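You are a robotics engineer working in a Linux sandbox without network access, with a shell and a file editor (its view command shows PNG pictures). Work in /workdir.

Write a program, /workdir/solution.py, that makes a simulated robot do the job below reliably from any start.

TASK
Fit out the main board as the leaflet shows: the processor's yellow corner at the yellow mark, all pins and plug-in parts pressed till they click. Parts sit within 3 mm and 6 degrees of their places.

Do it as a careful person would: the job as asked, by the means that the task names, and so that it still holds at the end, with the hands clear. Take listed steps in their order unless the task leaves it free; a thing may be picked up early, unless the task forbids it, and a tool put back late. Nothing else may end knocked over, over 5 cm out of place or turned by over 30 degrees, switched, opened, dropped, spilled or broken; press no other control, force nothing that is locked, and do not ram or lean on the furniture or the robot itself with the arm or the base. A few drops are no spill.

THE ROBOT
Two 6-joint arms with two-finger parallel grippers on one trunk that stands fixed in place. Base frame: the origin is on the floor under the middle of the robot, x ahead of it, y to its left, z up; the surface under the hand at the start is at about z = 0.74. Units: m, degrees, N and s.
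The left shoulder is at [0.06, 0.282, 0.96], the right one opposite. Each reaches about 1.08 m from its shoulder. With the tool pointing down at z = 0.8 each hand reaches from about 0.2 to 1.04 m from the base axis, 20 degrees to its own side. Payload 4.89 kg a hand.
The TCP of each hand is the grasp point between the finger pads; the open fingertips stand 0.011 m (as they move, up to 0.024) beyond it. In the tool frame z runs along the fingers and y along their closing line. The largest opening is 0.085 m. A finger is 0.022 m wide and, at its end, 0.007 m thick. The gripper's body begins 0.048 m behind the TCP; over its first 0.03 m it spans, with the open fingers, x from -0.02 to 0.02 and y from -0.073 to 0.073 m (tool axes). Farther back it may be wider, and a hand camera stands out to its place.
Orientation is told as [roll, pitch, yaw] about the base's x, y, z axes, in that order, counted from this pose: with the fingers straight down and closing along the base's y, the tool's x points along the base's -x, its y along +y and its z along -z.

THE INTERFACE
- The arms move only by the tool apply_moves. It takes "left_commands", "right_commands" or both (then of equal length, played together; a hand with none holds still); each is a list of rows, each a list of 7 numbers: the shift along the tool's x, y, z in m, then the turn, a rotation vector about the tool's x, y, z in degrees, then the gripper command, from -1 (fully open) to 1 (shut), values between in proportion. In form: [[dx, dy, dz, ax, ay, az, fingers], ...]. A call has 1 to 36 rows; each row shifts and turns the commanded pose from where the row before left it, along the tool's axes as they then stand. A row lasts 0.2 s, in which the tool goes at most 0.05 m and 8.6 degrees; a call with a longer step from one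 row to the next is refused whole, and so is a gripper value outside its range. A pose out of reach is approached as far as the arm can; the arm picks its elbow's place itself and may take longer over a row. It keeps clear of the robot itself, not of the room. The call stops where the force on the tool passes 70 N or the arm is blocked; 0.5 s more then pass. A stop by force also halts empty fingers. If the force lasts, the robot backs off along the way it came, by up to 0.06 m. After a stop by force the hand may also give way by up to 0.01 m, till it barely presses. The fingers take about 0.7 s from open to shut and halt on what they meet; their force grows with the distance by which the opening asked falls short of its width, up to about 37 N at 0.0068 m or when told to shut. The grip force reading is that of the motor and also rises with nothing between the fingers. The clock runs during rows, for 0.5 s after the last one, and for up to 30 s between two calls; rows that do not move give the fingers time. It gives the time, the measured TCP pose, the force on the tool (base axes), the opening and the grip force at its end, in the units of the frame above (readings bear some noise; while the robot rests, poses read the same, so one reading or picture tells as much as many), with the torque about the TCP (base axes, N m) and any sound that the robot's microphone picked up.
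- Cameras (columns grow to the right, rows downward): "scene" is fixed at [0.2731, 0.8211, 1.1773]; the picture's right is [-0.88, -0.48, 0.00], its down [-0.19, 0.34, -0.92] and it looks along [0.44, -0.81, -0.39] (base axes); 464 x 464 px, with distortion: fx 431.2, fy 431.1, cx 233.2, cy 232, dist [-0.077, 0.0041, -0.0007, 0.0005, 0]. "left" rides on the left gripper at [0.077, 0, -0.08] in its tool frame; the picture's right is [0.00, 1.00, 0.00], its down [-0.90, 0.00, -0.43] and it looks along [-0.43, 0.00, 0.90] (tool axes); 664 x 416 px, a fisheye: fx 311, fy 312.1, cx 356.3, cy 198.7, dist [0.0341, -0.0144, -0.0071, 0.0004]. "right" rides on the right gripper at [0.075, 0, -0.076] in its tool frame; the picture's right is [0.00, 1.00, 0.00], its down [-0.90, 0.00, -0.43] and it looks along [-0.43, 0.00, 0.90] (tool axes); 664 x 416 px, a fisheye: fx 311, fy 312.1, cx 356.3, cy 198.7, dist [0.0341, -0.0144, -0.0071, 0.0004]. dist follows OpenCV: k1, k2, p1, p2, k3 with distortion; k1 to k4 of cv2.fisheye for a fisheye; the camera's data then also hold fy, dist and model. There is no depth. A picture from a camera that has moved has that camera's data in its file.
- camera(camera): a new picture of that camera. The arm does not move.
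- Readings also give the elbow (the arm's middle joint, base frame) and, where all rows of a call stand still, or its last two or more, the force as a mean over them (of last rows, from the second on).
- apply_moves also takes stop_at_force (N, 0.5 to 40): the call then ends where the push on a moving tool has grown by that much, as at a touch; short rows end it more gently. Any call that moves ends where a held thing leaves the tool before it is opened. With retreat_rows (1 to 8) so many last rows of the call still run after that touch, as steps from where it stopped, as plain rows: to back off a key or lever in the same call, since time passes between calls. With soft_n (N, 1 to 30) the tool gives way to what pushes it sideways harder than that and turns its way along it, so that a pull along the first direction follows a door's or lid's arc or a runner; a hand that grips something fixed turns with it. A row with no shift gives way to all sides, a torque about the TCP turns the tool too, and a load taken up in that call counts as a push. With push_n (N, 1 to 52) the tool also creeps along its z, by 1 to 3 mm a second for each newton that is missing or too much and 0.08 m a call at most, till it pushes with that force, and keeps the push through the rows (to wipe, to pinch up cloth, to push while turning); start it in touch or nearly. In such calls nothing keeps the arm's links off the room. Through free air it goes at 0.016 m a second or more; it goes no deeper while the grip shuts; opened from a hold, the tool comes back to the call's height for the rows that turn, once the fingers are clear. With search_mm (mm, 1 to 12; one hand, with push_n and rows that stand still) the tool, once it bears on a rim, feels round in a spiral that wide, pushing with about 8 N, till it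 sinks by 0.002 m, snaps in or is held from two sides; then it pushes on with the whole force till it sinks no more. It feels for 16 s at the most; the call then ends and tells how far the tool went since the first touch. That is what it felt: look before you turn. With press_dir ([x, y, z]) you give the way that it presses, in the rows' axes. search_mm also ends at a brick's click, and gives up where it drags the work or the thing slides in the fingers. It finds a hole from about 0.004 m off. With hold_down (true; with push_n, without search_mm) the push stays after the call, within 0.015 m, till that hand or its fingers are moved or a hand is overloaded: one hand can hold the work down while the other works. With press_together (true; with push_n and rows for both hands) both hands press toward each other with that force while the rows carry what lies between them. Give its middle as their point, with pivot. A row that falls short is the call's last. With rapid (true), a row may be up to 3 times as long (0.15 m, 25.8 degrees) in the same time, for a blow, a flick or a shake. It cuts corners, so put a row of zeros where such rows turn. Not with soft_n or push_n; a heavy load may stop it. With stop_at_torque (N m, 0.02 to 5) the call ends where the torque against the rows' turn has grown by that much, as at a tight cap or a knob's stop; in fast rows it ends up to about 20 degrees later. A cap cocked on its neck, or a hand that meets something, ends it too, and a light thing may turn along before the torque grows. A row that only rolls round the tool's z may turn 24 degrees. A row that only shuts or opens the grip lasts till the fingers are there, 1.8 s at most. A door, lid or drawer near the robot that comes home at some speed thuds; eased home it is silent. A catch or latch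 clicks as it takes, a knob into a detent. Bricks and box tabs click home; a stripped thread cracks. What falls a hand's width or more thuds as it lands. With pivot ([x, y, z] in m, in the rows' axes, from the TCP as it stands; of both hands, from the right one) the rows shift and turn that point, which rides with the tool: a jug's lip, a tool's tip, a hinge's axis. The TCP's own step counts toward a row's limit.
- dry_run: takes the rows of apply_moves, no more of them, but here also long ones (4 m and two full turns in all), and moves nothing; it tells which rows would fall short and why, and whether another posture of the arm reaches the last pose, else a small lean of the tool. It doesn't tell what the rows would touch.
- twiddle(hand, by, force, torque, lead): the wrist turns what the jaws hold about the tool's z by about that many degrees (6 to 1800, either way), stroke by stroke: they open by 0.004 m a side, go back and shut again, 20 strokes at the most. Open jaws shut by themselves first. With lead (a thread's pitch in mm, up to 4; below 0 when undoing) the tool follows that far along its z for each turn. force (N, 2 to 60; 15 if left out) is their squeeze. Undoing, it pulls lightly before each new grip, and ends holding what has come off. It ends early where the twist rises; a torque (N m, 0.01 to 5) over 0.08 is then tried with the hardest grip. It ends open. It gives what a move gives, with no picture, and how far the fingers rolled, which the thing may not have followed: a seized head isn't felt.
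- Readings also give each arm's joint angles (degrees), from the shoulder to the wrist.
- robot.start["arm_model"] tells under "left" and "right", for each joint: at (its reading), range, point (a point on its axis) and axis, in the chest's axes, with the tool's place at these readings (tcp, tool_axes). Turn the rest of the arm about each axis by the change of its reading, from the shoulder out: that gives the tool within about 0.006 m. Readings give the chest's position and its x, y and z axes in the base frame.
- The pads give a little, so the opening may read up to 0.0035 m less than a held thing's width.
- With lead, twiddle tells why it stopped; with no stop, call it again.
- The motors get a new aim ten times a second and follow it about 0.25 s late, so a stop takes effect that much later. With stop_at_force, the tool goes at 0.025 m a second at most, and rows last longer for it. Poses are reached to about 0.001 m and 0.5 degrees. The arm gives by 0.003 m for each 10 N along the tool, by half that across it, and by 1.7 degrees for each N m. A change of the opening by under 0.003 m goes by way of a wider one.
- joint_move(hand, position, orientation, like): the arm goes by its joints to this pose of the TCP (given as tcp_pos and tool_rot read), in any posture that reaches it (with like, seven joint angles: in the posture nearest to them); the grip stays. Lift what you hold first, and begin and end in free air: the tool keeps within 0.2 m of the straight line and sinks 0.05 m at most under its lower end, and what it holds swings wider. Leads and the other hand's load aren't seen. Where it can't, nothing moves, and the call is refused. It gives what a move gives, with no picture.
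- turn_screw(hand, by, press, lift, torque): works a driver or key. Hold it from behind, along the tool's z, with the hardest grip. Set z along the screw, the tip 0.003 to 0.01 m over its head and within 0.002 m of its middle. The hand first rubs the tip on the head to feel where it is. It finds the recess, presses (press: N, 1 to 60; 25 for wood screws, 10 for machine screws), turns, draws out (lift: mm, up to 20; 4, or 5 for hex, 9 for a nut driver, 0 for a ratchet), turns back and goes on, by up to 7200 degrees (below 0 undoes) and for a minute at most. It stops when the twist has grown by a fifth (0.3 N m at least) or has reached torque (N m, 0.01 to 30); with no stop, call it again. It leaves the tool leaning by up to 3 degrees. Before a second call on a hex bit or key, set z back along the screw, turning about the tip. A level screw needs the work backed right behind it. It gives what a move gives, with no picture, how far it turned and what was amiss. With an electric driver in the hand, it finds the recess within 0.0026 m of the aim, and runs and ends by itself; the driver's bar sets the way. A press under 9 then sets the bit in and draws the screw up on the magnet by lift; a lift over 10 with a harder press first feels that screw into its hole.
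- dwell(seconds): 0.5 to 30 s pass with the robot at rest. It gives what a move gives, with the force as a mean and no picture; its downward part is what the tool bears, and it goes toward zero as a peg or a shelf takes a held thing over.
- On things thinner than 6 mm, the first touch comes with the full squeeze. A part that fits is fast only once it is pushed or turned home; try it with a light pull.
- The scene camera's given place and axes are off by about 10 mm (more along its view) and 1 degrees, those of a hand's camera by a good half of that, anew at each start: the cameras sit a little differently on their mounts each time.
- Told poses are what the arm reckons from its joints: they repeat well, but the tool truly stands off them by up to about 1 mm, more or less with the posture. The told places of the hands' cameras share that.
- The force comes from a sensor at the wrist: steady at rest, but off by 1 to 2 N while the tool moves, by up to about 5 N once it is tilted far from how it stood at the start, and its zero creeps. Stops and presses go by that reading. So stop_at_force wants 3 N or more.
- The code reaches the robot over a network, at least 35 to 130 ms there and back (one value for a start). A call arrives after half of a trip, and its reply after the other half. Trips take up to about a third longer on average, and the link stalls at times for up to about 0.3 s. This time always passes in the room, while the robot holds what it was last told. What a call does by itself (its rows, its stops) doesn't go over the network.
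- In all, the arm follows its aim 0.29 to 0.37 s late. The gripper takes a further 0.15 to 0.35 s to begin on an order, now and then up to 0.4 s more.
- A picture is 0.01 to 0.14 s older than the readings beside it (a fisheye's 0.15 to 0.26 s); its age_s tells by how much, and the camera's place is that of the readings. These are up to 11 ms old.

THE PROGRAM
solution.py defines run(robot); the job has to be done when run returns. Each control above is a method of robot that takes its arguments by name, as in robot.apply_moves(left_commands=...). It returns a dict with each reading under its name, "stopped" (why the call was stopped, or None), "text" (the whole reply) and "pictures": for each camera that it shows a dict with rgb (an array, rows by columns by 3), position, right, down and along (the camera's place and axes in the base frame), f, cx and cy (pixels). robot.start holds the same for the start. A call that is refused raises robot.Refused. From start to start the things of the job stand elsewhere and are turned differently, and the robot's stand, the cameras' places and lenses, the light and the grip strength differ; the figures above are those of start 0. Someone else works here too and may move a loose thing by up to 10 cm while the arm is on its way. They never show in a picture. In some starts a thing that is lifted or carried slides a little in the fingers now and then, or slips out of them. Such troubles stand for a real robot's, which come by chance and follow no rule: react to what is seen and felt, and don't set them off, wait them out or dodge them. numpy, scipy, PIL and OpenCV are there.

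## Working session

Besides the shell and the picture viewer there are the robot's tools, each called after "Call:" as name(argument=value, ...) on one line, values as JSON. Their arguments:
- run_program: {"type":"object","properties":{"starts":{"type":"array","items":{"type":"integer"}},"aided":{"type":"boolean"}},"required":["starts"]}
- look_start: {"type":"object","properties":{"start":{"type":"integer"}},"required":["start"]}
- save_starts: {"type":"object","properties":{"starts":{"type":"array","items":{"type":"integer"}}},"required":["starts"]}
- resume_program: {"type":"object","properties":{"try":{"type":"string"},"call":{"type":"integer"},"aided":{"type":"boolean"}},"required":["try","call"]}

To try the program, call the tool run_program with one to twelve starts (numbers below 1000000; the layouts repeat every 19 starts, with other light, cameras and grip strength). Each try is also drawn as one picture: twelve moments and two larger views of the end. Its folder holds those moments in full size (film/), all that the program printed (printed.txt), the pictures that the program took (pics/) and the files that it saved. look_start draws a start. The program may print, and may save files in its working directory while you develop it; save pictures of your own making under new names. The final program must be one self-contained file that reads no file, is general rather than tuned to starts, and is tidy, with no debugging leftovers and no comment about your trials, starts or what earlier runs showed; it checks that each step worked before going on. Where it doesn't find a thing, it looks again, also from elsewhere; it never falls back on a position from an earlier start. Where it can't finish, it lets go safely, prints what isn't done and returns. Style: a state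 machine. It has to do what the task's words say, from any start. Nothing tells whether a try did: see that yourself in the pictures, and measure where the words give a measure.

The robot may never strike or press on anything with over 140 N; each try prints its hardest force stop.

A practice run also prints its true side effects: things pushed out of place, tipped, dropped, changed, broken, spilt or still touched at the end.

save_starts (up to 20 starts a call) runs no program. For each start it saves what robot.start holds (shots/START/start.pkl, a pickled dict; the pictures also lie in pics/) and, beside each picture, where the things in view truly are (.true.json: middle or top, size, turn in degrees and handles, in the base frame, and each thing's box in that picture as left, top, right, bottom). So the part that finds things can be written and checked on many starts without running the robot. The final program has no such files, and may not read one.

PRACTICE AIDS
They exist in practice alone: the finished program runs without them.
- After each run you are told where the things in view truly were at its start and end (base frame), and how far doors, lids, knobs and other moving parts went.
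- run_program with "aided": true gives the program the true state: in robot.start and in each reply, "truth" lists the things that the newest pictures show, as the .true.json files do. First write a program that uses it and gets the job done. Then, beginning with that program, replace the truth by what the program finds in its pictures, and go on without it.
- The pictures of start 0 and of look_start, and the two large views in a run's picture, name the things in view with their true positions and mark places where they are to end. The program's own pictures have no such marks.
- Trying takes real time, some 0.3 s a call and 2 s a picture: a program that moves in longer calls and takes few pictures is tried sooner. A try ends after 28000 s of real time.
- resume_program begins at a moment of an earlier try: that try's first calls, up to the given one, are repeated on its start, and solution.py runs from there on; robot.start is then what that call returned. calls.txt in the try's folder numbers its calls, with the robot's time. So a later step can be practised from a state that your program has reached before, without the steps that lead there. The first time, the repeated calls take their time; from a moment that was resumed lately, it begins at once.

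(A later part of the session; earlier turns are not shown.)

```bash
cd /workdir && cat src/b_things.py
```

```text
# ---------------------------------------------------------------- what the things look like

PALETTE = {
    "black": (38, 38, 38), "dark": (15, 15, 15), "white": (175, 172, 160), "silver": (135, 130, 124),
    "grey": (84, 84, 84), "frame": (48, 49, 48), "green": (41, 75, 50), "blue": (51, 68, 113),
    "gold": (130, 95, 30), "yellow": (155, 128, 36), "red": (135, 45, 42), "orange": (135, 75, 32),
    "teal": (47, 98, 94), "purple": (86, 57, 109), "pad": (108, 108, 106), "rubber": (33, 33, 32),
    "pink": (150, 80, 100), "lime": (75, 110, 45), "sky": (55, 95, 130), "any": (110, 110, 110),
    "table": (170, 168, 150), "blue mat": (63, 82, 105), "green mat": (60, 81, 66), "grey mat": (118, 123, 116),
}
# How much brighter and how much darker a surface may look, as natural logarithms.
SHADING = {"silver": (0.3, 0.8), "gold": (0.35, 0.7), "black": (0.35, 0.5), "white": (0.2, 0.35), "grey": (0.15, 0.4),
           "table": (0.12, 0.35), "blue mat": (0.15, 0.4), "green mat": (0.12, 0.4), "grey mat": (0.15, 0.4)}
COLOURS = np.array(list(PALETTE.values()), float)
COLOUR_INDEX = {name: index for index, name in enumerate(PALETTE)}
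PAINT = 0.05


def finger_reach(opening):
    """How far the fingertips stand beyond the TCP."""
    return (np.sqrt(57.5 ** 2 - (opening / MM / 2 - 5.7) ** 2) - 33.0) * MM


@functools.lru_cache(maxsize=64)
def hand_shape(opening):
    """The gripper with its camera and wrist, in the tool frame."""
    half, tip = opening / MM / 2, finger_reach(opening) / MM
    root, knuckle = np.array([13.2, -77.5]), np.array([half + 7.5, tip - 44.5])
    swing = np.radians(heading(knuckle - root) - 49.94 - 6.7)
    crank = np.array([30.6, -83.5])
    crank_end, heel = crank + 31.7 * np.array([np.cos(swing), np.sin(swing)]), knuckle + (18, -6.5)

    def pad(near, far, colour):
        outline = [(-11, tip - 37.4), (11, tip - 37.4), (11, tip - 3.9), (9.9, tip - 1.2), (7.2, tip - 0.1),
                   (-7.2, tip - 0.1), (-9.9, tip - 1.2), (-11, tip - 3.9)]
        return Solid(outline, (half + near, half + far), colour, "y")

    finger = [pad(-0.1, 1.2, "rubber"), pad(1.2, 6.3, "pad"),
              block(15, (half + 6.3, half + 13.8), (tip - 45, tip - 6.3), "black", False),
              link(root, knuckle, 6.5, (-17.7, 17.7), "black", "x"),
              link(root, root + (knuckle - root) * 0.58, 6.8, (-19.7, 19.7), "black", "x"),
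              link(crank_end, heel, 6.5, (-13.7, 13.7), "black", "x"),
              link(knuckle, heel, 6.5, (-7.5, 7.5), "black", "x"),
              link(crank, crank_end, 8.5, (-7, 7), "black", "x")]
    palm = [(-19, -48), (19, -48), (43, -80), (38, -102), (-38, -102), (-43, -80)]
    body = [Solid(palm, (-14.7, 14.7), "black", "x", sharp=False),
            rod((0, 0), 80, (-290, -101), "black", sharp=False),
            block((-57, -29), 42, (-122, -82), "black", False)]
    camera = [block(28, 28, (-27, -1), "black", False).moved(shift(77, 0, -81) @ turn(Y, -25.5)),
              link((35, -128), (85, -100), 7, (-7, 7), "black", "y")]
    return Shape(finger + placed(finger, yaw=180) + body + camera)


def socket(name, colour=None):
    length, width, top, own_colour, hole = SOCKETS[name]
    return [block(length, width, (0, top), colour or own_colour), block(*hole, (top, top + PAINT), "dark", False)]


def fence(length, width, top, colour, wall=1.4):
    half = [block(length, (width / 2 - wall, width / 2), (0, top), colour),
            block((length / 2 - wall, length / 2), width - 2 * wall, (0, top), colour)]
    return half + placed(half, yaw=180)


SOCKETS = {
    "buzzer": (15.2, 9.1, 8.2, "white", (10, 4.5)), "switch": (18.2, 10.5, 8.2, "red", (13, 6)),
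    "coin cell": (24.8, 8, 10.3, "black", (20, 3)), "boot stick": (13.8, 7.5, 7.6, "silver", (9, 3)),
    "disk module": (19.3, 7.5, 7.1, "orange", (14, 2.5)), "security module": (21.2, 7.5, 7.1, "teal", (15, 2.5)),
    "memory card": (138.4, 6.6, 6, "blue", (133, 2)), "sound card": (6.7, 85.2, 9.3, "white", (2, 81)),
    "network card": (6.3, 26, 8.8, "black", (2, 21)),
}

# The leaflet's steps in their order: the part and where its foot ends up on the board.
STEPS = [
    ("processor", (35, 20, 5)), ("cooler", (35, 20, 9.7)),
    ("push pin", (-2.5, -17.5, 0.7)), ("push pin", (72.5, 57.5, 0.7)),
    ("push pin", (72.5, -17.5, 0.7)), ("push pin", (-2.5, 57.5, 0.7)),
    ("narrow heat sink", (100, 22, 1.7)), ("square heat sink", (-57, -17, 1.7)),
    ("switch", (-61, -52, 0.8)), ("buzzer", (-27, 58, 1.0)), ("coin cell", (-99, -20, 0.6)),
    ("disk module", (-97, -79, 0.7)), ("boot stick", (-99, -47, 0.7)), ("security module", (-59, -79, 0.7)),
    ("memory card", (35, -50, 0.9)), ("memory card", (35, -74, 0.9)),
    ("sound card", (-102, 38, 0.7)), ("network card", (-64, 66, 0.7)),
]


def board_shape():
    """The bare board; z counts from the top of its sheet."""
    solids = [block(244, 206, (-19.6, -13), "frame", False), block((-112, 110), 184, (-13, -1.6), "frame", False),
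              block((-115.5, 113.5), 191, (-1.6, 0), "green")]
    solids += [rod((x, y), 5.3, (0, 2), "silver") for x in (-111, 109) for y in (-91, 91)]
    capacitors = [(11 + 9.5 * i, 68) for i in range(6)] + [(81, 2 + 9 * i) for i in range(5)] \
        + [(-26, 10 + 10 * i) for i in range(3)]
    for centre in capacitors:
        solids += [rod(centre, 6, (0, 7.2), "black", sharp=False), rod(centre, 5.4, (7.2, 7.2 + PAINT), "silver")]
    for x, top, colour in (((-31, -15), 16, "silver"), ((-7, 24), 13, "blue"), ((33, 49), 16, "silver"),
                           ((57, 75), 18, "silver"), ((83, 97), 14, "purple")):
        solids += [block(x, (79, 97), (0, top), colour)]
    solids += placed([block(52, 9, (0, 8), "white")], 37, -89.7)
    solids += placed([block(44.5, 44.5, (0, 5), "white"), block(32, 32, (5, 5 + PAINT), "gold")], 35, 20)
    corner = [block((12, 22.2), (19.8, 22.2), (5, 8), "white"), block((19.8, 22.2), (12, 19.8), (5, 8), "white"),
              rod((37.5, 37.5), 12.2, (0, 9.5), "black"), rod((37.5, 37.5), 4.8, (9.5, 9.5 + PAINT), "dark"),
              block((59.6, 62.4), 6, (0, 15), "black").moved(turn(Z, 45))]
    for yaw in (0, 90, 180, 270):
        solids += placed(corner, 35, 20, yaw=yaw)
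    solids += placed(fence(18.8, 55, 4.6, "black") + [block(16, 52, (0, 1.5), "black", False)], 100, 22)
    solids += placed(fence(33, 33, 4.6, "black") + [block(30, 30, (0, 1.5), "black", False)], -57, -17)
    for name, (x, y, _) in STEPS:
        if name in SOCKETS:
            solids += placed(socket(name), x, y)
    return Shape(solids, 3.0)


def tray_shape(holders, extras):
    """A tray with its holders; z counts from the top of its plate."""
    solids = [s for name, (x, y, _), yaw in holders if name in SOCKETS for s in placed(socket(name, "grey"), x, y, yaw=yaw)]
    return Shape([block(150, 240, (-4, 0), "grey")] + solids + extras, 3.0)


def room_shape():
    """The bench with its mats and the other people's work; the origin is the middle of the blue mat."""
    solids = [block((-470, 450), 2400, (-30, 0), "table", False), block(334, 640, (0, 0.2), "blue mat"),
              block(334, (335, 900), (0, 0.2), "green mat"), block(334, (-1000, -335), (0, 0.2), "grey mat"),
              block((-116, 16), (515, 625), (0, 25), "any", False), block((-146, 124), (-452, -368), (0, 14), "any", False),
              block((-132, 116), (-452, -384), (14, 40), "any", False),
              block((-100, 135), (-900, -485), (0, 75), "any", False)]
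    key_caps = [(x, y) for x in (-122, -72, -22) for y in (372, 422, 472)] + [(43, 382), (43, 402), (34, 468), (52, 470)]
    solids += [rod(centre, 27, (0, 13), "any", sharp=False) for centre in key_caps]
    solids += [Solid([(170, 0), (330, 0), (330, 275)], span, "any", "y", sharp=False) for span in ((340, 700), (-800, -400))]
    return Shape(solids, 12.0)


def leaflet_shape():
    """The leaflet on its stand; the origin is the middle of its foot."""
    sheet = [block((0, 3), 420, (0, 297), "white"), block((-PAINT, 0), 390, (18, 285), "any", False)]
    return Shape([s.moved(turn(Y, 30)) for s in sheet], 8.0)


# Where the parts are kept on each tray: the part, the place of its foot and its turn.
HOLDERS = [
    [("switch", (-50, -97, 1.5), 0), ("buzzer", (0, -97, 1.5), 0), ("coin cell", (50, -97, 1.5), 0),
     ("disk module", (-50, -52, 1.5), 0), ("security module", (0, -52, 1.5), 0), ("boot stick", (50, -52, 1.5), 0),
     ("network card", (9, 49, 1.5), 90), ("sound card", (-7, 100, 1.5), 90)],
    [("memory card", (-0.5, -94.5, 1.5), 0), ("memory card", (-0.5, -59.5, 1.5), 0), ("processor", (-52.3, 67.5, 13), 90)]
    + [("push pin", (x, -17.5, 1), 0) for x in (-57, -19, 19, 57)],
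]
TRAYS = [
    tray_shape(HOLDERS[0], placed(fence(55, 18.8, 4.6, "grey"), -30, -5) + placed(fence(33, 33, 4.6, "grey"), 40, -5)),
    tray_shape(HOLDERS[1], placed([block(22, 22, (0, 13), "grey", False)], -52.3, 67.5)
               + [s for x in (-57, -19, 19, 57) for s in (rod((x, -17.5), 13.5, (0, 12), "grey"),
                                                          rod((x, -17.5), 4.8, (12, 12 + PAINT), "dark"))]),
]
BOARD, ROOM, LEAFLET = board_shape(), room_shape(), leaflet_shape()
MATS = Shape(ROOM.solids[1:4], 8.0)
BOARD_Z = TABLE_Z + 19.6 * MM


def bevelled(length, width, span, bevel, colour):
    x, y = length / 2, width / 2
    half = [(x, bevel - y), (x, y - bevel), (x - bevel, y), (bevel - x, y)]
    return Solid(half + [(-a, -b) for a, b in half], span, colour)


def finned(length, width, base, top, counts, thickness, colour):
    """A plate with a grid of square fins that stand flush with its edges."""
    xs, ys = [np.linspace(-(size - thickness) / 2, (size - thickness) / 2, n) for size, n in zip((length, width), counts)]
    fin = block(thickness, thickness, (base, top), colour)
    return [block(length, width, (0, base), colour)] + [fin.moved(shift(x, y)) for x in xs for y in ys]


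def processor_shape():
    sheet = [(-18.75, -14), (-14, -18.75), (18.75, -18.75), (18.75, 18.75), (-18.75, 18.75)]
    return Shape([Solid(sheet, (0, 1.5), "green"), block(30.6, 30.6, (1.5, 4.7), "silver"),
                  Solid([(-15.3, -15.3), (-7, -15.3), (-15.3, -7)], (4.7, 4.7 + PAINT), "yellow")])


def cooler_shape():
    leg = [block((30, 49), 8, (0, 4), "silver"), rod((53.03, 0), 12, (0, 4), "silver"),
           rod((53.03, 0), 5.5, (4, 4 + PAINT), "dark")]
    return Shape(finned(50, 50, 4.5, 34, (9, 9), 2.4, "silver") + [s for k in range(4) for s in placed(leg, yaw=45 + 90 * k)])


def pin_shape():
    return Shape([rod((0, 0), 2.6, (0, 1.8), "white", sharp=False), rod((0, 0), 4.2, (1.8, 12.8), "white"),
                  rod((0, 0), 8.8, (12.8, 26.6), "white"), rod((0, 0), 12.6, (26.6, 42), "black")], 1.5)


def module_shape(colour, width, height, tab, notch, label):
    return Shape([block(width, 6.4, (7, height), colour), block((-tab / 2, notch - 1), 2.4, (0, 7), colour),
                  block((notch + 1, tab / 2), 2.4, (0, 7), colour),
                  block(width - 4, (-3.2 - PAINT, -3.2), label, "white")], 1.5)


def memory_shape():
    solids = [block(133, 1.3, (5.3, 31), "green"), block((-66.5, -13), 1.3, (0, 5.3), "green"),
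              block((-11, 66.5), 1.3, (0, 5.3), "green")]
    solids += [block(x, 1.3 + 2 * PAINT, (0.9, 4.3), "gold") for x in ((-66, -15), (-10, 66))]
    solids += [block(11.3, 3.5, (12.6, 26.2), "black").moved(shift(15.8 * (k - 3.5))) for k in range(8)]
    return Shape(solids + [block((-58.1, -17.7), (-1.75 - PAINT, -1.75), (13.2, 25.5), "white")], 3.0)


def card_shape(colour, first, last, tab, notch, shoulder, jacks):
    solids = [block(1.6, (first, last), (shoulder, 56), colour), block(1.6, (-tab / 2, notch - 1), (0, shoulder), colour),
              block(1.6, (notch + 1, tab / 2), (0, shoulder), colour),
              block((-2, 16), (last + 0.1, last + 0.9), (11.5, 64), "silver")]
    solids += [block(1.6 + 2 * PAINT, y, (0.7, 3.8), "gold") for y in ((1 - tab / 2, notch - 2), (notch + 2, tab / 2 - 1))]
    chips = [((11.7, 25.5), (29.7, 43.5)), ((31.4, 36.9), (34, 43)), ((31, 39.4), (21.3, 26.3))]
    solids += [block((0.8, 2.3), np.add(y, first), z, "black") for y, z in chips]
    solids += [rod((first + 8.2 + 8 * k, 17.3), 4.4, (0.8, 6.4), "silver", "x") for k in range(3)]
    return Shape(solids + [block((0.8, top), (last - depth, last), z, shade) for top, depth, z, shade in jacks], 3.0)


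class Kind:
    """A sort of thing.

    turns: how many turns about its z axis look and fit the same.
    rests: the axes that may point up when it lies about; capitals stand for the negative ones.
    rim: the height in mm of the board's features that its foot has to enter.
    push: the force in N that makes it click, or 0 where it is only laid down.
    """

    def __init__(self, name, shape, turns=1, rests="z", rim=0.0, push=0.0, slips=()):
        self.name, self.shape, self.rim, self.push = name, shape, rim * MM, push
        self.flat, self.slips, self.sure = rests == "z", slips, 0.55
        self.twins = np.array([turn(Z, 360 * k / turns) for k in range(turns)])
        ups = {"x": turn(Y, -90), "X": turn(Y, 90), "y": turn(X, 90), "Y": turn(X, -90), "z": np.eye(4), "Z": turn(X, 180)}
        self.rests = [ups[letter] for letter in rests]

    def skin(self):
        """The surface that can come into view: points, normals and colours."""
        points, normals, colours = [column[:4000] for column in self.shape.skin]
        if self.flat:
            rays = points + normals * MM - 10 * Z
            bare = self.shape.cast(10 * Z, unit(rays))[0] > np.linalg.norm(rays, axis=1)
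            points, normals, colours = points[bare], normals[bare], colours[bare]
        return points.astype(np.float32), normals.astype(np.float32), colours

    def turn_between(self, A, poses):
        """By how many degrees each pose is turned from A or from the nearest of its twins."""
        traces = np.einsum("tij,...ij->...t", (A @ self.twins)[:, :3, :3], poses[..., :3, :3]).max(-1)
        return np.degrees(np.arccos(np.clip((traces - 1) / 2, -1, 1)))


def fin_slips(pitch):
    return [shift(pitch, 0), shift(-pitch, 0), shift(0, pitch), shift(0, -pitch)]


PARTS = {kind.name: kind for kind in [
    Kind("sound card", card_shape("red", -41, 57, 80, 24, 9, [(13, 16, (15 + 12.3 * k, 26 + 12.3 * k), shade)
                                                              for k, shade in enumerate(("pink", "lime", "sky"))]),
         1, "zxXyZ", 9.3, 20),
    Kind("network card", card_shape("blue", -45, 29, 20, 4.5, 9, [(13, 16, (16, 34.3), "silver")]), 1, "zxXYZ", 8.8, 20),
    Kind("memory card", memory_shape(), 1, "zyY", 6, 20),
    Kind("processor", processor_shape(), 1, "zZ", 8),
    Kind("boot stick", Shape([block(9, 2.6, (0, 7), "silver"), bevelled(16, 8, (7, 40), 1.2, "yellow")], 1.5),
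         2, "zxyZ", 7.6, 20),
    Kind("disk module", module_shape("purple", 24, 40, 14, 3, (25.5, 35)), 1, "zxXyY", 7.1, 20),
    Kind("security module", module_shape("teal", 20, 28, 16, -3, (14.5, 24)), 1, "zxXyY", 7.1, 20),
    Kind("narrow heat sink", Shape(finned(14, 50, 5, 22, (3, 10), 2.4, "gold")), 2, "zxZ", 4.6, 20, fin_slips(5.5)),
    Kind("square heat sink", Shape(finned(28, 28, 5, 20, (6, 6), 2.4, "gold")), 4, "zxZ", 4.6, 20, fin_slips(5.1)),
    Kind("switch", Shape([block(12.9, 5.2, (0, 8), "black"), block(19.6, 13.8, (8, 21.6), "red"),
                          rod((0, 0), 9, (21.6, 23.5), "silver")], 1.5), 2, "zxyZ", 8.2, 20),
    Kind("cooler", cooler_shape(), 4, "zZx", 15, 0, fin_slips(5.95)),
    Kind("push pin", pin_shape(), 12, "zxZ", 14, 28),
    Kind("coin cell", Shape([rod((0, 10), 20, (-1.6, 1.6), "silver", "y")], 1.5), 2, "zy", 10.3, 20),
    Kind("buzzer", Shape([block(10, 4, (0, 8), "black"), rod((0, 0), 13.6, (8, 21.3), "black"),
                          rod((0, 0), 3, (21.3, 21.3 + PAINT), "silver")], 1.5), 2, "zxyZ", 8.2, 20),
]}


def stocked(tray, holders):
    """A tray with the parts in it that tell it from the other one."""
    parts = [s for name, place, yaw in holders for s in placed(PARTS[name].shape.solids, *place, yaw=yaw)]
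    return Kind("tray", Shape(tray.solids + parts, 3.0), slips=[turn(Z, 180)])


STOCKED_TRAYS = [stocked(TRAYS[0], HOLDERS[0][2:6]), stocked(TRAYS[1], HOLDERS[1][:3])]
```

```bash
cd /workdir && cat src/c_vision.py
```

```text
# ---------------------------------------------------------------- pictures

OPPONENT = np.array([[0.2, 0.2, 0.2], [0.8, -0.8, 0.0], [0.4, 0.4, -0.8]], np.float32)


class Lens:
    """A hand's fisheye camera: its intrinsics and its pose in the tool frame."""

    def __init__(self, picture, tool):
        self.focus = np.array([picture["f"], picture["fy"]])
        self.centre = np.array([picture["cx"], picture["cy"]])
        self.bend = [float(k) for k in picture["dist"]]
        self.size = np.array(picture["rgb"].shape[1::-1])
        self.told = inverse(tool) @ frame(picture["position"], picture["along"], picture["down"])
        self.mount = self.told.copy()
        self.balance = np.ones(3)

    def pixels(self, points):
        radius = np.hypot(points[..., 0], points[..., 1]) + 1e-12
        angle = np.arctan2(radius, points[..., 2])
        scale = angle * self.stretch(angle) / radius
        return np.stack([points[..., k] * scale * float(self.focus[k]) + float(self.centre[k]) for k in (0, 1)], -1)

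    def stretch(self, angle):
        square = np.minimum(angle, 1.4) ** 2
        return 1 + square * (self.bend[0] + square * (self.bend[1] + square * (self.bend[2] + square * self.bend[3])))

    def rays(self, pixels):
        flat = (pixels - self.centre) / self.focus
        bent = angle = np.hypot(flat[..., 0], flat[..., 1]) + 1e-12
        for _ in range(5):
            angle = bent / self.stretch(angle)
        return np.concatenate([flat * (np.sin(angle) / bent)[..., None], np.cos(angle)[..., None]], -1)

    def shows(self, pixels, margin=3):
        return np.all((pixels > margin) & (pixels < self.size - 1 - margin), -1) \
            & (np.linalg.norm((pixels - self.centre) / self.focus, axis=-1) < 1.06)


def sample(image, pixels):
    rows = pixels.reshape(-1, 2).astype(np.float32)
    padded = np.resize(rows, (-(-max(len(rows), 1) // 1024), 1024, 2))
    values = cv2.remap(image, padded, None, cv2.INTER_LINEAR, borderMode=cv2.BORDER_REPLICATE)
    return values.reshape((-1,) + image.shape[2:])[:len(rows)].reshape(pixels.shape[:-1] + image.shape[2:])


class View:
    """A picture with the pose and the opening of the hand that took it."""

    def __init__(self, rgb, lens, tool, opening, others=()):
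        self.rgb, self.lens, self.tool, self.opening, self.others = rgb, lens, tool, opening, list(others)

    @property
    def place(self):
        return self.tool @ self.lens.mount

    @property
    def eye(self):
        return self.place[:3, 3]

    @property
    def hands(self):
        return [(hand_shape(self.opening), self.tool)] + self.others

    def pixels(self, points):
        return self.lens.pixels(apply(inverse(self.place), points))

    def rays(self, pixels):
        return self.lens.rays(pixels) @ self.place[:3, :3].T

    def opponent(self):
        smooth = cv2.GaussianBlur(self.rgb.astype(np.float32), (0, 0), 0.6)
        return cv2.transform(smooth, (OPPONENT * self.lens.balance).astype(np.float32))


def trace(scene, eye, rays):
    """What the rays meet in a list of (shape, pose): depth, index in the list (or -1), colour and normal."""
    depth, which = np.full(len(rays), np.inf), np.full(len(rays), -1)
    colour, normal = np.full(len(rays), COLOUR_INDEX["any"]), np.zeros((len(rays), 3))
    for index, (shape, T) in enumerate(scene):
        to_middle = apply(T, shape.middle) - eye
        near = np.nonzero(to_middle @ to_middle - np.maximum(rays @ to_middle, 0) ** 2 < shape.radius ** 2)[0]
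        if len(near):
            reach, owner, facing = shape.cast(apply(inverse(T), eye), rays[near] @ T[:3, :3])
            nearer = reach < depth[near]
            near = near[nearer]
            depth[near], which[near] = reach[nearer], index
            colour[near], normal[near] = shape.colours[owner[nearer]], facing[nearer] @ T[:3, :3].T
    return depth, which, colour, normal


class Edges:
    """The visible edges of a shape in one view, each point with the steps in colour found across it."""

    def __init__(self, view, shape, T, around, reach):
        eye = view.eye
        points, along = shape.outline_from(apply(inverse(T), eye))
        points, along = apply(T, points), along @ T[:3, :3].T
        pixels = view.pixels(points)
        run = view.pixels(points + along * 1e-4) - pixels
        distance = np.linalg.norm(points - eye, axis=1)
        extent = np.linalg.norm(run, axis=1) * 1e4
        keep = view.lens.shows(pixels) & (extent * distance > 0.3 * view.lens.focus[0])
        points, pixels, distance, extent = points[keep], pixels[keep], distance[keep], extent[keep]
        across = unit(run[keep])[:, ::-1] * (1, -1)

        offsets = np.array([-1.6, -0.45, 0.45, 1.6])[:, None, None]
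        others = [(other, place) for other, place in around if other is not shape]
        found = trace([(shape, T)] + others, eye, view.rays(pixels + offsets * across).reshape(-1, 3))
        depth, which, colour, normal = [a.reshape((4, len(points)) + a.shape[1:]) for a in found]
        colour = COLOURS[colour]
        own = (which == 0) & (np.abs(depth - distance) < 0.02 * distance)
        hidden = np.any(depth < distance * 0.97, 0) | np.any((which > 0) & (depth < distance - 0.5 * MM), 0)
        contrast = (colour[2] - colour[1]) @ OPPONENT.T
        pale = np.minimum(colour[1], colour[2]).min(1) > 100
        strong = (np.linalg.norm(contrast, axis=1) > 28) & ~pale
        crease = (np.sum(normal[1] * normal[2], 1) < 0.7) | ~(own[1] & own[2])
        plain = np.all(colour[0] == colour[1], 1) & np.all(colour[3] == colour[2], 1)
        keep = (own[1] | own[2]) & ~hidden & (strong | crease)
        inner = own[1] & own[2] & np.all(colour[1] == colour[2], 1)
        weight = np.where(inner, 0.3, 1.0) * np.where(plain, 1.0, 0.3) * np.minimum(1, extent * shape.step / 3)

        self.view = view
        self.points = apply(inverse(T), points[keep])
        self.pixels, self.across, self.weight = pixels[keep], across[keep], weight[keep]
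        self.find_steps(unit(contrast[keep]), strong[keep], reach)

    def find_steps(self, contrast, strong, reach):
        offsets = np.arange(-reach - 1, reach + 1.01, 0.5)
        line = self.pixels[:, None] + offsets[:, None] * self.across[:, None]
        side = self.across[:, None, ::-1] * (1, -1)
        image = self.view.opponent()
        profile = (sample(image, line - side) + sample(image, line) + sample(image, line + side)) / 3
        slope = profile[:, 2:] - profile[:, :-2]
        size, signed = np.linalg.norm(slope, axis=2), np.einsum("nkc,nc->nk", slope, contrast)
        size = np.where(strong[:, None], np.where(signed > 0, np.sqrt(size * np.abs(signed)), 0), size)
        before, here, after = size[:, :-2], size[:, 1:-1], size[:, 2:]
        peak = (here > before) & (here >= after)
        exact = offsets[2:-2] + 0.25 * (after - before) / np.maximum(2 * here - before - after, 1e-6)
        best = np.argsort(-here * peak, axis=1)[:, :4]
        height = np.take_along_axis(here * peak, best, 1)
        self.steps = np.clip(np.take_along_axis(exact, best, 1), -reach - 1, reach + 1)
        self.trust = height ** 2 / (height ** 2 + 4.0 ** 2 + (0.4 * height[:, :1]) ** 2)

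    def pull(self, T, spread):
        """For the shape at T: its points, how each moves in the picture, its miss in pixels, and its match."""
        points = apply(T, self.points)
        nudged = self.view.pixels(points + np.vstack([np.zeros(3), np.eye(3) * 1e-5])[:, None])
        slope = np.sum((nudged[1:] - nudged[0]) * self.across, -1).T / 1e-5
        miss = self.steps - np.sum((nudged[0] - self.pixels) * self.across, 1)[:, None]
        match = self.trust * np.exp(-0.5 * (miss / spread) ** 2)
        return points, slope, np.sum(miss * match ** 2, 1) / (np.sum(match ** 2, 1) + 1e-12), match.max(1)

    def equations(self, T, spread, centre):
        """Normal equations for a twist of the shape about centre."""
        points, slope, miss, match = self.pull(T, spread)
        rows = np.hstack([slope, np.cross(points - centre, slope)])
        weighted = rows * (self.weight * match / (match + 0.3) / spread ** 2)[:, None]
        return weighted.T @ rows, weighted.T @ miss

    def score(self, T):
        return np.array([np.sum(self.weight * self.pull(T, 0.9)[3]), np.sum(self.weight)])


def spreads(reach):
    return np.geomspace(max(reach / 2, 0.9), max(reach / 6, 0.6), 5)


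class Fit:
    """A shape moved from a first guess till its edges lie on those in the views.

    slack holds how far the guess may be off, in mm along and in degrees about the three axes.
    The score is the share of the edges that were found where they should be.
    """

    def __init__(self, shape, guess, views, slack, around=(), reaches=(6, 3, 2), centre=None, axes=np.eye(3)):
        self.pose = guess
        self.centre = apply(guess, shape.middle) if centre is None else centre
        self.basis = np.kron(np.eye(2), axes) * np.r_[np.array(slack[:3]) * MM, np.radians(slack[3:])]
        moved = np.zeros(6)
        for reach in reaches:
            self.edges = [Edges(v, shape, self.pose, list(around) + v.hands, reach) for v in views]
            for spread in spreads(reach):
                matrix, vector = self.equations(spread, self.centre + self.basis[:3] @ moved)
                self.doubt = np.linalg.inv(self.basis.T @ matrix @ self.basis + np.eye(6))
                moved += self.doubt @ (self.basis.T @ vector - moved)
                self.pose = twisted(guess, self.basis @ moved, self.centre)
        self.matched, self.seen = sum(e.score(self.pose) for e in self.edges)
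        self.score = self.matched / (self.seen + 5)

    def equations(self, spread, centre):
        terms = [e.equations(self.pose, spread, centre) for e in self.edges]
        return [0.3 * sum(column) for column in zip(*terms)]


def skew(v):
    return np.cross(np.eye(3), v)


def twist_between(A, B, centre):
    """The twist about centre that takes A to B."""
    step = B @ inverse(A)
    return np.r_[apply(step, centre) - centre, rotation_vector(step)]


def rough_mount(lens, views):
    """Sets the lens on its mount by the dark faces of the open fingers, which stand out in a blend of pictures."""
    mixed = copy.copy(views[0])
    mixed.rgb, mixed.others = np.sort([v.rgb for v in views], axis=0)[-3:].mean(0), []
    light = cv2.GaussianBlur(np.log(mixed.rgb.mean(2) + 10).astype(np.float32), (0, 0), 1.5)
    half, tip = mixed.opening / MM / 2, finger_reach(mixed.opening) / MM
    pairs = [((-9, y, tip - z), (-13.5, y, tip - z)) for y in (-half, half) for z in range(6, 36, 4)] \
        + [((x, y, tip - 2), (x, y, tip + 2.5)) for y in (-half, half) for x in range(-6, 7, 2)] \
        + [((9, y, tip - z), (9, y * (1 + 4 / half), tip - z + 1.5)) for y in (-half, half) for z in range(6, 36, 6)]
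    seen = apply(inverse(lens.told), np.array(pairs) * MM)
    offsets = np.mgrid[-15:15.1:1.0, -15:15.1:1.0, -32:32.1:2.0].reshape(3, -1).T * MM
    dark, bright = sample(light, lens.pixels(seen - offsets[:, None, None])).transpose(2, 0, 1)
    lens.mount = lens.told @ pose(offsets[np.minimum(bright - dark, 0.6).mean(1).argmax()])
    fingers = Fit(hand_shape(mixed.opening), mixed.tool, [mixed], (2, 2, 3, 0.3, 0.3, 0.3), reaches=(4, 3, 2),
                  centre=mixed.eye)
    lens.mount = inverse(fingers.pose) @ mixed.place
    return fingers.score


def fine_mount(lens, views, board):
    """Sets the lens on its mount so that the fingers and the board agree in all views; gives the board's pose."""
    play = np.diag(np.r_[[0.3 * MM] * 3, np.radians([0.05] * 3)] ** 2)
    for reaches in ((8, 4, 2), (3, 2)):
        centre = board[:3, 3]
        known = np.r_[[10 * MM] * 3, np.radians([0.5] * 3), [0.3 * MM + 0.01] * 3, np.radians([0.05, 0.05, 5])] ** -2
        matrix, vector = np.diag(known), np.zeros(12)
        vector[:6] = known[:6] * twist_between(lens.mount, lens.told, np.zeros(3))
        vector[9:11] = known[9:11] * np.cross(board[:3, 2], Z)[:2]
        for view in views:
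            R, tcp = view.tool[:3, :3], view.tool[:3, 3]
            sightings = [(Fit(hand_shape(view.opening), view.tool, [view], (1, 1, 1, 0.3, 0.3, 0.3), reaches=reaches[1:],
                              centre=tcp), view.tool, tcp, 0),
                         (Fit(BOARD, board, [view], (3, 3, 3, 0.6, 0.6, 1), reaches=reaches), board, centre, 1)]
            for found, expected, about, on_board in sightings:
                if found.score > 0.3:
                    H, g = found.equations(0.6, about)
                    g = g + H @ twist_between(expected, found.pose, about)
                    soften = np.linalg.inv(np.eye(6) + H @ play * (1 if on_board else 0.2))
                    J = np.hstack([-np.block([[R, -skew(about - tcp) @ R], [0 * R, R]]), on_board * np.eye(6)])
                    matrix, vector = matrix + J.T @ soften @ H @ J, vector + J.T @ soften @ g
        change = np.linalg.solve(matrix, vector)
        lens.mount = twisted(lens.mount, change[:6], np.zeros(3))
        board = twisted(board, change[6:], centre)
    return board
```

```bash
cd /workdir && cat src/d_finding.py src/e_arms.py
```

```text
# ---------------------------------------------------------------- what stands where

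class Relief:
    """The height of everything in a list of (shape, pose), on a grid over the bench."""

    CELL, CORNER, SIZE = 1.5 * MM, np.array([0.15, -0.75]), np.array([800, 1100])

    def __init__(self, scene):
        self.maps = {0: np.full(self.SIZE, TABLE_Z, np.float32)}
        for shape, T in scene:
            for solid, planes in zip(shape.solids, shape.planes):
                corners = apply(T, solid.corners())
                if corners[:, 2].max() > TABLE_Z + MM:
                    normals = planes[:, :3] @ T[:3, :3].T
                    self.raise_to(corners, normals, planes[:, 3] + normals @ T[:3, 3])

    def raise_to(self, corners, normals, offsets):
        (i0, j0), (i1, j1) = self.cells(corners.min(0) - self.CELL), self.cells(corners.max(0) + self.CELL)
        x, y = self.CORNER[0] + np.arange(i0, i1 + 1) * self.CELL, self.CORNER[1] + np.arange(j0, j1 + 1) * self.CELL
        offsets = offsets + 0.4 * self.CELL * np.hypot(normals[:, 0], normals[:, 1])
        slack = offsets[:, None, None] - normals[:, 0, None, None] * x[:, None] - normals[:, 1, None, None] * y
        rising = normals[:, 2] > 1e-4
        top = np.minimum((slack[rising] / normals[rising, 2, None, None]).min(0), corners[:, 2].max())
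        inside = np.all(slack[~rising] >= normals[~rising, 2, None, None] * top - 1e-6, 0)
        patch = self.maps[0][i0:i1 + 1, j0:j1 + 1]
        patch[inside] = np.maximum(patch, top)[inside]

    def cells(self, points):
        index = np.clip(np.rint((points[..., :2] - self.CORNER) / self.CELL).astype(int), 0, self.SIZE - 1)
        return index[..., 0], index[..., 1]

    def height(self, points, margin=0):
        """The highest thing within margin cells of each point; with a margin below zero, the lowest."""
        if margin not in self.maps:
            kernel = cv2.getStructuringElement(cv2.MORPH_ELLIPSE if 0 < margin < 8 else cv2.MORPH_RECT,
                                               (2 * abs(margin) + 1,) * 2)
            self.maps[margin] = (cv2.dilate if margin > 0 else cv2.erode)(self.maps[0], kernel)
        return self.maps[margin][self.cells(points)]

    def headroom(self, poses, points, margin):
        """For each pose: how far the lowest of its points is above whatever is under it."""
        moved = carried(poses, points)
        return np.min(moved[..., 2] - self.height(moved, margin), -1)


# ---------------------------------------------------------------- finding things by their colours

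TONE_AXES = np.array([[1 / 3, 1 / 3, 1 / 3], [1, -1, 0], [0.5, 0.5, -1]], np.float32)
TONE_LOW, TONE_STEP, TONE_COUNT = np.array([2.3, -1.0, -0.9]), np.array([0.11, 0.04, 0.04]), np.array([30, 60, 64])


def tones(rgb):
    """Brightness and two measures of hue, on which a change of light acts as a shift."""
    return np.log(rgb + np.float32(10)) @ TONE_AXES.T


def likelihood_table():
    """The log likelihood of each tone, for each colour of the palette."""
    grid = TONE_LOW + np.indices(TONE_COUNT).reshape(3, -1).T * TONE_STEP
    rows = []
    for name, colour in zip(PALETTE, COLOURS):
        brighter, darker = SHADING.get(name, (0.25, 0.45))
        miss, hue = grid - tones(colour), tones(colour)[1:]
        noise = 0.025 + 0.9 / np.exp(grid[:, 0])
        along, across = noise + 0.2 * np.linalg.norm(hue), noise + 0.05 * np.linalg.norm(hue)
        way = unit(hue + 1e-6)
        squares = (miss[:, 0] / np.where(miss[:, 0] > 0, brighter, darker)) ** 2 \
            + (miss[:, 1:] @ way / along) ** 2 + (miss[:, 1:] @ (way[::-1] * (1, -1)) / across) ** 2
        rows.append(np.log(np.exp(-squares / 2) * (name != "any") / ((brighter + darker) * along * across) + 1.0))
    return np.array(rows, np.float32)


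LIKELIHOOD = likelihood_table()
YAWS = np.array([turn(Z, yaw) for yaw in range(0, 360, 5)])
ANY, TABLE = COLOUR_INDEX["any"], COLOUR_INDEX["table"]


class Evidence:
    """Tells for a view how much better a colour explains a pixel than the things already known do."""

    STRIDE = 3

    def __init__(self, view, scene):
        self.view, self.camera = view, inverse(view.place)
        width, height = view.lens.size // self.STRIDE * self.STRIDE
        grid = np.dstack(np.meshgrid(np.arange(1.0, width, self.STRIDE), np.arange(1.0, height, self.STRIDE)))
        self.depth = np.where(view.lens.shows(grid), np.inf, 0)
        self.colour = np.full(self.depth.shape, ANY, np.uint8)
        self.rays = view.rays(grid).reshape(-1, 3)
        self.paint(view.hands)
        self.open = cv2.erode(np.isinf(self.depth).astype(np.uint8), np.ones((5, 5))) > 0
        self.paint(scene)
        rgb = cv2.GaussianBlur(view.rgb[:height, :width].astype(np.float32), (0, 0), 0.7)
        known = self.open & (self.colour != ANY)
        self.gain = self.balance(rgb[1::self.STRIDE, 1::self.STRIDE][known], COLOURS[self.colour[known]])
        level = np.clip(np.rint((tones(rgb / self.gain) - TONE_LOW) / TONE_STEP), 0, TONE_COUNT - 1).astype(np.int32)
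        self.tone = np.ravel_multi_index(tuple(level.transpose(2, 0, 1)), TONE_COUNT).astype(np.int32)
        self.explain([])

    @staticmethod
    def balance(seen, expected):
        """The gain of each channel, from the pixels that have about the expected hue."""
        ratio = np.vstack([np.log((seen + 10) / (expected + 10)), np.zeros(3)])
        gain = np.zeros(3)
        for width in (0.25, 0.12, 0.08):
            miss = np.linalg.norm((ratio - gain) @ TONE_AXES.T / (5, 1, 1), axis=1)
            gain = np.median(ratio[miss <= max(width, miss.min())], 0)
        return np.exp(gain).astype(np.float32)

    def paint(self, scene):
        depth, _, colour, _ = [a.reshape(self.depth.shape + a.shape[1:]) for a in trace(scene, self.view.eye, self.rays)]
        nearer = depth < self.depth
        self.depth[nearer], self.colour[nearer] = depth[nearer], colour[nearer]

    def enlarged(self, image):
        return np.repeat(np.repeat(image, self.STRIDE, 0), self.STRIDE, 1)

    def explain(self, scene):
        """Counts these things among the known ones."""
        self.paint(scene)
        kernel = np.ones((3, 3))
        nearby = (self.colour, cv2.erode(self.colour, kernel), cv2.dilate(self.colour, kernel))
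        self.known = np.max([LIKELIHOOD[self.enlarged(colour), self.tone] for colour in nearby], 0).clip(1.5)
        self.most = np.where(cv2.dilate((self.colour == ANY).astype(np.uint8), kernel), 0.3, 3.0).astype(np.float32)
        self.front = np.where(self.open, self.depth + 4 * MM, 0).astype(np.float32)

    def weigh(self, seen, colours):
        """For points in the camera's frame: the evidence for their colours, and whether they are in plain view."""
        pixel = np.clip(np.rint(self.view.lens.pixels(seen)).astype(np.int32), 0, self.view.lens.size - 4)
        fine = pixel[..., 1], pixel[..., 0]
        coarse = fine[0] // self.STRIDE, fine[1] // self.STRIDE
        gain = np.clip(LIKELIHOOD[colours, self.tone[fine]] - self.known[fine], -2.5, self.most[coarse])
        return gain - 0.3, np.einsum("...k,...k", seen, seen) < self.front[coarse] ** 2

    def shows(self, point):
        return self.weigh(apply(self.camera, point + 10 * MM * Z), ANY)[1]


def support(evidence, kind, poses, count):
    """For each pose of a shape: the evidence summed over its surface in view, and the size of that surface."""
    points, normals, colours = [column[:count] for column in kind.skin]
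    total, area = 0.0, 1e-9
    for one in evidence:
        local = (one.camera @ poses).astype(np.float32)
        eye = -np.einsum("nij,ni->nj", local[:, :3, :3], local[:, :3, 3]) - kind.shape.middle
        facing = np.maximum(unit(eye) @ normals.T, 0) * np.minimum(0.25 / np.linalg.norm(eye, axis=1), 1.5)[:, None]
        gain, visible = one.weigh(carried(local, points), colours)
        total = total + np.sum(facing * np.where(visible, gain, -0.1), 1)
        area = area + np.sum(facing * visible, 1)
    return total / len(points), area / len(points)


def likely_places(kind, evidence, relief, centre, reach, count):
    """The places near centre where the colours of a shape stand out most."""
    shape = kind.shape
    step = max(3 * MM, shape.radius / 8)
    axes = [np.arange(middle - half, middle + half, step) for middle, half in zip(centre, reach)]
    grid = np.stack(np.meshgrid(*axes, [0.0], indexing="ij"), -1)[:, :, 0]
    grid[..., 2] = relief.height(grid, -6) + min(np.ptp(shape.corners, axis=0).min() * 0.7, 0.02)
    share = np.bincount(kind.skin[2], kind.skin[1][:, 2] ** 2 if kind.flat else None) / len(kind.skin[2])
    main = np.nonzero(share > 0.4 * share.max())[0]
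    total, views = np.zeros(grid.shape[:2]), np.full(grid.shape[:2], 0.5)
    for one in evidence:
        gain, visible = one.weigh(apply(one.camera, grid).astype(np.float32), main[:, None, None])
        total, views = total + np.tensordot(share[main], np.maximum(gain, 0), 1) * visible, views + visible
    total = cv2.GaussianBlur(total / views, (0, 0), 0.35 * shape.radius / step)
    width = int(shape.radius / step / 3) * 2 + 3
    peaks = (total == cv2.dilate(total, np.ones((width, width)))) & (total > 0.05)
    return grid[peaks][np.argsort(-total[peaks])[:count]]


def settled(shape, poses, relief):
    """The poses, lifted where they would sink into what they lie on."""
    poses[:, 2, 3] -= np.minimum(relief.headroom(poses, shape.tips, -6) + MM, 0)
    return poses


def climb(kind, poses, evidence, relief):
    """Improves each pose by trying random steps from it."""
    shape, flat, count, tries = kind.shape, kind.flat, len(poses), 28
    scale = np.r_[np.array([1, 1, 0 if flat else 0.8]) * (0.002 + shape.radius / 10), np.radians([8 * (not flat)] * 2 + [9])]
    for size, detail in zip(np.geomspace(1, 0.15, 12), np.geomspace(120, 400, 12).astype(int)):
        steps = RANDOM.normal(size=(count, tries, 6)) * scale * size * (RANDOM.random((count, tries, 6)) < 0.6)
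        steps[:, 0] = 0
        tried = np.tile(np.eye(4), (count, tries, 1, 1))
        tried[..., :3, :3] = Rotation.from_rotvec(steps[..., 3:].reshape(-1, 3)).as_matrix().reshape(count, tries, 3, 3) \
            @ poses[:, None, :3, :3]
        tried[..., :3, 3] = carried(poses, shape.middle[None]) + steps[..., :3] - tried[..., :3, :3] @ shape.middle
        tried = tried.reshape(-1, 4, 4) if flat else settled(shape, tried.reshape(-1, 4, 4), relief)
        scores = support(evidence, kind, tried, detail)[0].reshape(count, tries)
        poses = tried.reshape(count, tries, 4, 4)[np.arange(count), scores.argmax(1)]
    return poses


def distinct(kind, poses, scores, degrees, count):
    """The best of some poses, leaving out those that are turned much like a better one."""
    chosen = []
    while len(chosen) < count and np.isfinite(scores).any():
        chosen.append(poses[scores.argmax()])
        scores = np.where(kind.turn_between(chosen[-1], poses) > degrees, scores, -np.inf)
    return np.array(chosen)


def best_placed(evidence, point, count=4):
    """The views that show a point from nearest by."""
    showing = [one for one in evidence if one.shows(point)]
    return sorted(showing, key=lambda one: np.linalg.norm(one.view.eye - point))[:count]


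class Sighting:
    """A pose of a thing, fitted to its edges and weighed by its colours."""

    def __init__(self, kind, guess, evidence, scene):
        slack = (5, 5, 0.2, 0.1, 0.1, 3) if kind.flat else (3, 3, 3, 8, 8, 8)
        fit = Fit(kind.shape, guess, [one.view for one in evidence], slack, scene, (8, 4, 2) if kind.flat else (5, 3, 2))
        total, area = support(evidence, kind, fit.pose[None], 1500)
        self.pose, self.score = fit.pose, fit.score
        self.merit = fit.score + 0.1 * np.clip(total[0] / area[0], -2, 1.5) - 0.1 * (fit.pose[2, 2] < -0.5)


def best_sighting(kind, guesses, evidence, scene):
    """The best of the poses that some guesses lead to; rows of fins are also tried one place along."""
    best = None
    for guess in guesses:
        sighting = Sighting(kind, guess, evidence, scene)
        best = max(best or sighting, sighting, key=lambda s: s.merit)
    for slip in kind.slips if best.score > 0.15 else []:
        best = max(best, Sighting(kind, best.pose @ slip, evidence, scene), key=lambda s: s.merit)
    return best


def guesses_at(kind, place, evidence, relief):
    """The distinct poses near a place that suit the colours best."""
    shape = kind.shape
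    poses = np.repeat([yaw @ rest for rest in kind.rests for yaw in YAWS], 24 if kind.flat else 3, 0)
    offsets = RANDOM.normal(size=(len(poses), 3)) * min(shape.radius * 0.22, 0.02) * (1, 1, 0)
    poses[:, :3, 3] = place + offsets - poses[:, :3, :3] @ shape.middle
    poses[:, 2, 3] -= relief.headroom(poses, shape.tips, -6)
    poses = distinct(kind, poses, support(evidence, kind, poses, 240 if kind.flat else 120)[0], 50, 7)
    poses = climb(kind, poses, evidence, relief)
    totals = support(evidence, kind, poses, 1500)[0]
    return list(distinct(kind, poses, np.where(totals > max(0.6 * totals.max(), 0), totals, -np.inf), 12, 4))


def search(kind, evidence, scene, centre, reach, expected=()):
    """The best sighting of a thing within reach of centre, or None; the expected poses are tried first."""
    relief = Relief([] if kind.flat else scene)
    sightings = []
    for guess in expected:
        near = best_placed(evidence, guess[:3, 3])
        if near:
            sightings.append(best_sighting(kind, [guess], near, scene))
    for place in likely_places(kind, evidence, relief, centre, reach, 14):
        if any(sighting.merit > kind.sure for sighting in sightings):
            break
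        near = best_placed(evidence, place)
        guesses = guesses_at(kind, place, near, relief) if near else []
        if guesses:
            sightings.append(best_sighting(kind, guesses, near, scene))
    return max(sightings, key=lambda s: s.merit, default=None)


def find_mat(views):
    """Roughly where the blue mat is: in the rectangle that holds most blue and least bare bench."""
    step = 4
    grid = np.mgrid[300:1200:step, -600:700:step, 0:1][..., 0].transpose(1, 2, 0) * MM + TABLE_Z * Z
    votes = np.zeros(grid.shape[:2])
    for view in views:
        pixels = view.pixels(grid)
        shown = view.lens.shows(pixels)
        tone = tones(sample(cv2.blur(view.rgb, (3, 3)), pixels))
        tone -= np.median(tone[shown & (tone[..., 0] > np.percentile(tone[shown, 0], 80))], 0) - tones(COLOURS[TABLE])
        blue = np.linalg.norm((tone - tones(COLOURS[COLOUR_INDEX["blue mat"]]))[..., 1:], axis=2) < 0.17
        votes += shown * (blue - 0.3 * (tone[..., 0] > tones(COLOURS[TABLE])[0] - 0.25))
    votes = cv2.blur(votes, (640 // step, 334 // step), borderType=cv2.BORDER_CONSTANT)
    return pose(grid.reshape(-1, 3)[votes.argmax()])


def find_leaflet(views, room):
    """The pose of the leaflet: the one at which its border stands out brightest from what is round it."""
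    foot = [((-7, y, 0), (2, y, 4)) for y in range(-200, 201, 10)]
    sides = [((z * np.tan(np.radians(30)), side * 215, z), (z * np.tan(np.radians(30)), side * 206, z))
             for side in (-1, 1) for z in range(5, 120, 7)]
    poses = np.array([room @ shift(x, y) @ turn(Z, yaw) for x in range(100, 200, 4) for y in range(-100, 101, 5)
                      for yaw in np.arange(-9, 9.1, 1.5)])
    points, votes = carried(poses, np.array(foot + sides).reshape(-1, 3) * MM).astype(np.float32), 0
    for view in views:
        pixels = view.pixels(points)
        outer, inner = sample(tones(cv2.blur(view.rgb, (3, 3)))[..., 0], pixels).reshape(len(poses), -1, 2).T
        pale = inner > np.log(np.percentile(view.rgb, 90)) - 0.25
        votes = votes + np.sum(np.clip(inner - outer, -0.2, 0.25) * pale * view.lens.shows(pixels[:, 1::2]).T, 0)
    return poses[votes.argmax()]


# ---------------------------------------------------------------- the arms

WIDEST = 0.085
SHOULDER = np.array([0.06, -0.42, 0.96])
UPPER_ARM, FOREARM, WRIST_OFFSET, WRIST_LINK, TOOL_LENGTH = 0.425, 0.392, 0.134, 0.1, 0.242
JOINT_RANGES = np.array([(-60, 100), (-40, 85), (12, 158), (-60, 267), (14, 166), (-172, 172)])
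ROW_SHIFT, ROW_TURN, MOST_ROWS = 0.045, 8.3, 36


def dot(a, b):
    return np.sum(a * b, -1)


class Hand:
    """One arm with its gripper and its camera, as last read."""

    def __init__(self, name, start):
        self.name = name
        self.side = 1 if name == "left" else -1
        self.read(start)
        self.lens = Lens(start["pictures"][name], self.tool)
        self.aim, self.asked = self.tool, WIDEST
        self.part = None

    def read(self, reply):
        tilt = Rotation.from_euler("xyz", reply[self.name + "_tool_rot"], degrees=True).as_matrix()
        self.tool = pose(reply[self.name + "_tcp_pos"], tilt @ DOWN[:3, :3])
        self.force = np.array(reply[self.name + "_contact_force"])
        self.opening = float(np.clip(reply[self.name + "_opening"], 0, WIDEST))

    def posture(self, tools):
        """For tool poses: the joint angles (NaN out of reach), and balls (centre, radius) that fill the arm."""
        mirror = np.array([1, -self.side, 1])
        tool_x, tool_z, place = [tools[..., :3, column] * mirror for column in (0, 2, 3)]
        wrist = place - TOOL_LENGTH * tool_z
        out = wrist - SHOULDER
        with np.errstate(invalid="ignore"):
            swing = np.arctan2(out[..., 1], out[..., 0]) - np.arcsin(WRIST_OFFSET / np.hypot(out[..., 0], out[..., 1]))
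            ahead = np.stack([np.cos(swing), np.sin(swing), 0 * swing], -1)
            across = np.cross(Z, ahead)
            strut = unit(np.cross(tool_z, across))
            heel = out - WRIST_LINK * strut
            far, high = dot(heel, ahead), heel[..., 2]
            bend = np.arccos((far ** 2 + high ** 2 - UPPER_ARM ** 2 - FOREARM ** 2) / (2 * UPPER_ARM * FOREARM))
            lean = np.arctan2(far, high) - np.arctan2(FOREARM * np.sin(bend), UPPER_ARM + FOREARM * np.cos(bend))
            joints = np.degrees(np.stack([
                swing, lean, bend, lean + bend + np.arctan2(strut[..., 2], dot(strut, ahead)),
                np.arccos(dot(tool_z, across)),
                np.arctan2(dot(np.cross(-strut, tool_x), tool_z), dot(-strut, tool_x))], -1))
        elbow = SHOULDER + UPPER_ARM * (ahead * np.sin(lean)[..., None] + Z * np.cos(lean)[..., None])
        heel = heel + SHOULDER
        limbs = [(SHOULDER + WRIST_OFFSET * across, elbow + WRIST_OFFSET * across, 0.065, 7),
                 (elbow, heel - WRIST_OFFSET * across, 0.055, 8),
                 (heel - 0.15 * across, heel, 0.052, 4), (heel - 0.02 * strut, wrist, 0.052, 3),
                 (wrist - 0.02 * tool_z, place - 0.125 * tool_z, 0.048, 4)]
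        centres = [(a + (b - a) * share) * mirror for a, b, _, count in limbs for share in np.linspace(0, 1, count)]
        return joints, np.stack(centres, -2), np.concatenate([[radius] * count for _, _, radius, count in limbs])

    def leeway(self, tools):
        """How many degrees the joint nearest to its limit has left; below zero the pose is out of reach."""
        joints = self.posture(tools)[0]
        return np.nan_to_num(np.minimum(joints - JOINT_RANGES[:, 0], JOINT_RANGES[:, 1] - joints).min(-1), nan=-99)


def divided(poses, step=ROW_SHIFT, degrees=ROW_TURN):
    """The same way with poses put in between, so that no step is too long."""
    way = [poses[0]]
    for A, B in zip(poses, poses[1:]):
        count = max(1, int(np.ceil(max(distance_between(A, B) / step, angle_between(A, B) / degrees))))
        way += [blend(A, B, (k + 1) / count) for k in range(count)]
    return way


def rows_along(way, opening):
    fingers = float(np.clip(1 - 2 * opening / WIDEST, -1, 1))
    steps = [inverse(A) @ B for A, B in zip(way, way[1:])]
    return [[*map(float, step[:3, 3]), *map(float, np.degrees(rotation_vector(step))), fingers] for step in steps]


class Rig:
    """The robot's controls, in terms of poses in the base frame."""

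    def __init__(self, robot):
        self.robot = robot
        self.left, self.right = self.hands = [Hand(name, robot.start) for name in ("left", "right")]
        self.heard = ""

    def other(self, hand):
        return self.right if hand is self.left else self.left

    def note(self, reply):
        for hand in self.hands:
            hand.read(reply)
        self.heard += reply["text"]
        return reply

    def play(self, ways, rest=0, step=ROW_SHIFT, degrees=ROW_TURN, **options):
        """Moves each hand through its list of poses, then rests for some rows; gives why it stopped, if it did."""
        ways = {hand: divided([hand.aim] + list(way), step, degrees) for hand, way in ways.items()}
        length = max(2, max(len(way) for way in ways.values()) + rest)
        rows = {hand.name + "_commands": rows_along(way + way[-1:] * (length - len(way)), hand.asked)
                for hand, way in ways.items()}
        for first in range(0, length - 1, MOST_ROWS):
            commands = {key: value[first:first + MOST_ROWS] for key, value in rows.items()}
            stopped = self.note(self.robot.apply_moves(**commands, **options))["stopped"]
            if stopped:
                break
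        for hand, way in ways.items():
            arrived = distance_between(hand.tool, way[-1]) < 0.008 and angle_between(hand.tool, way[-1]) < 3
            hand.aim = way[-1] if arrived and not stopped and "push_n" not in options else hand.tool
        return stopped

    def picture(self, hand):
        rgb = self.robot.camera(camera=hand.name)["pictures"][hand.name]["rgb"]
        return View(rgb, hand.lens, hand.tool, round(hand.opening, 4))
```

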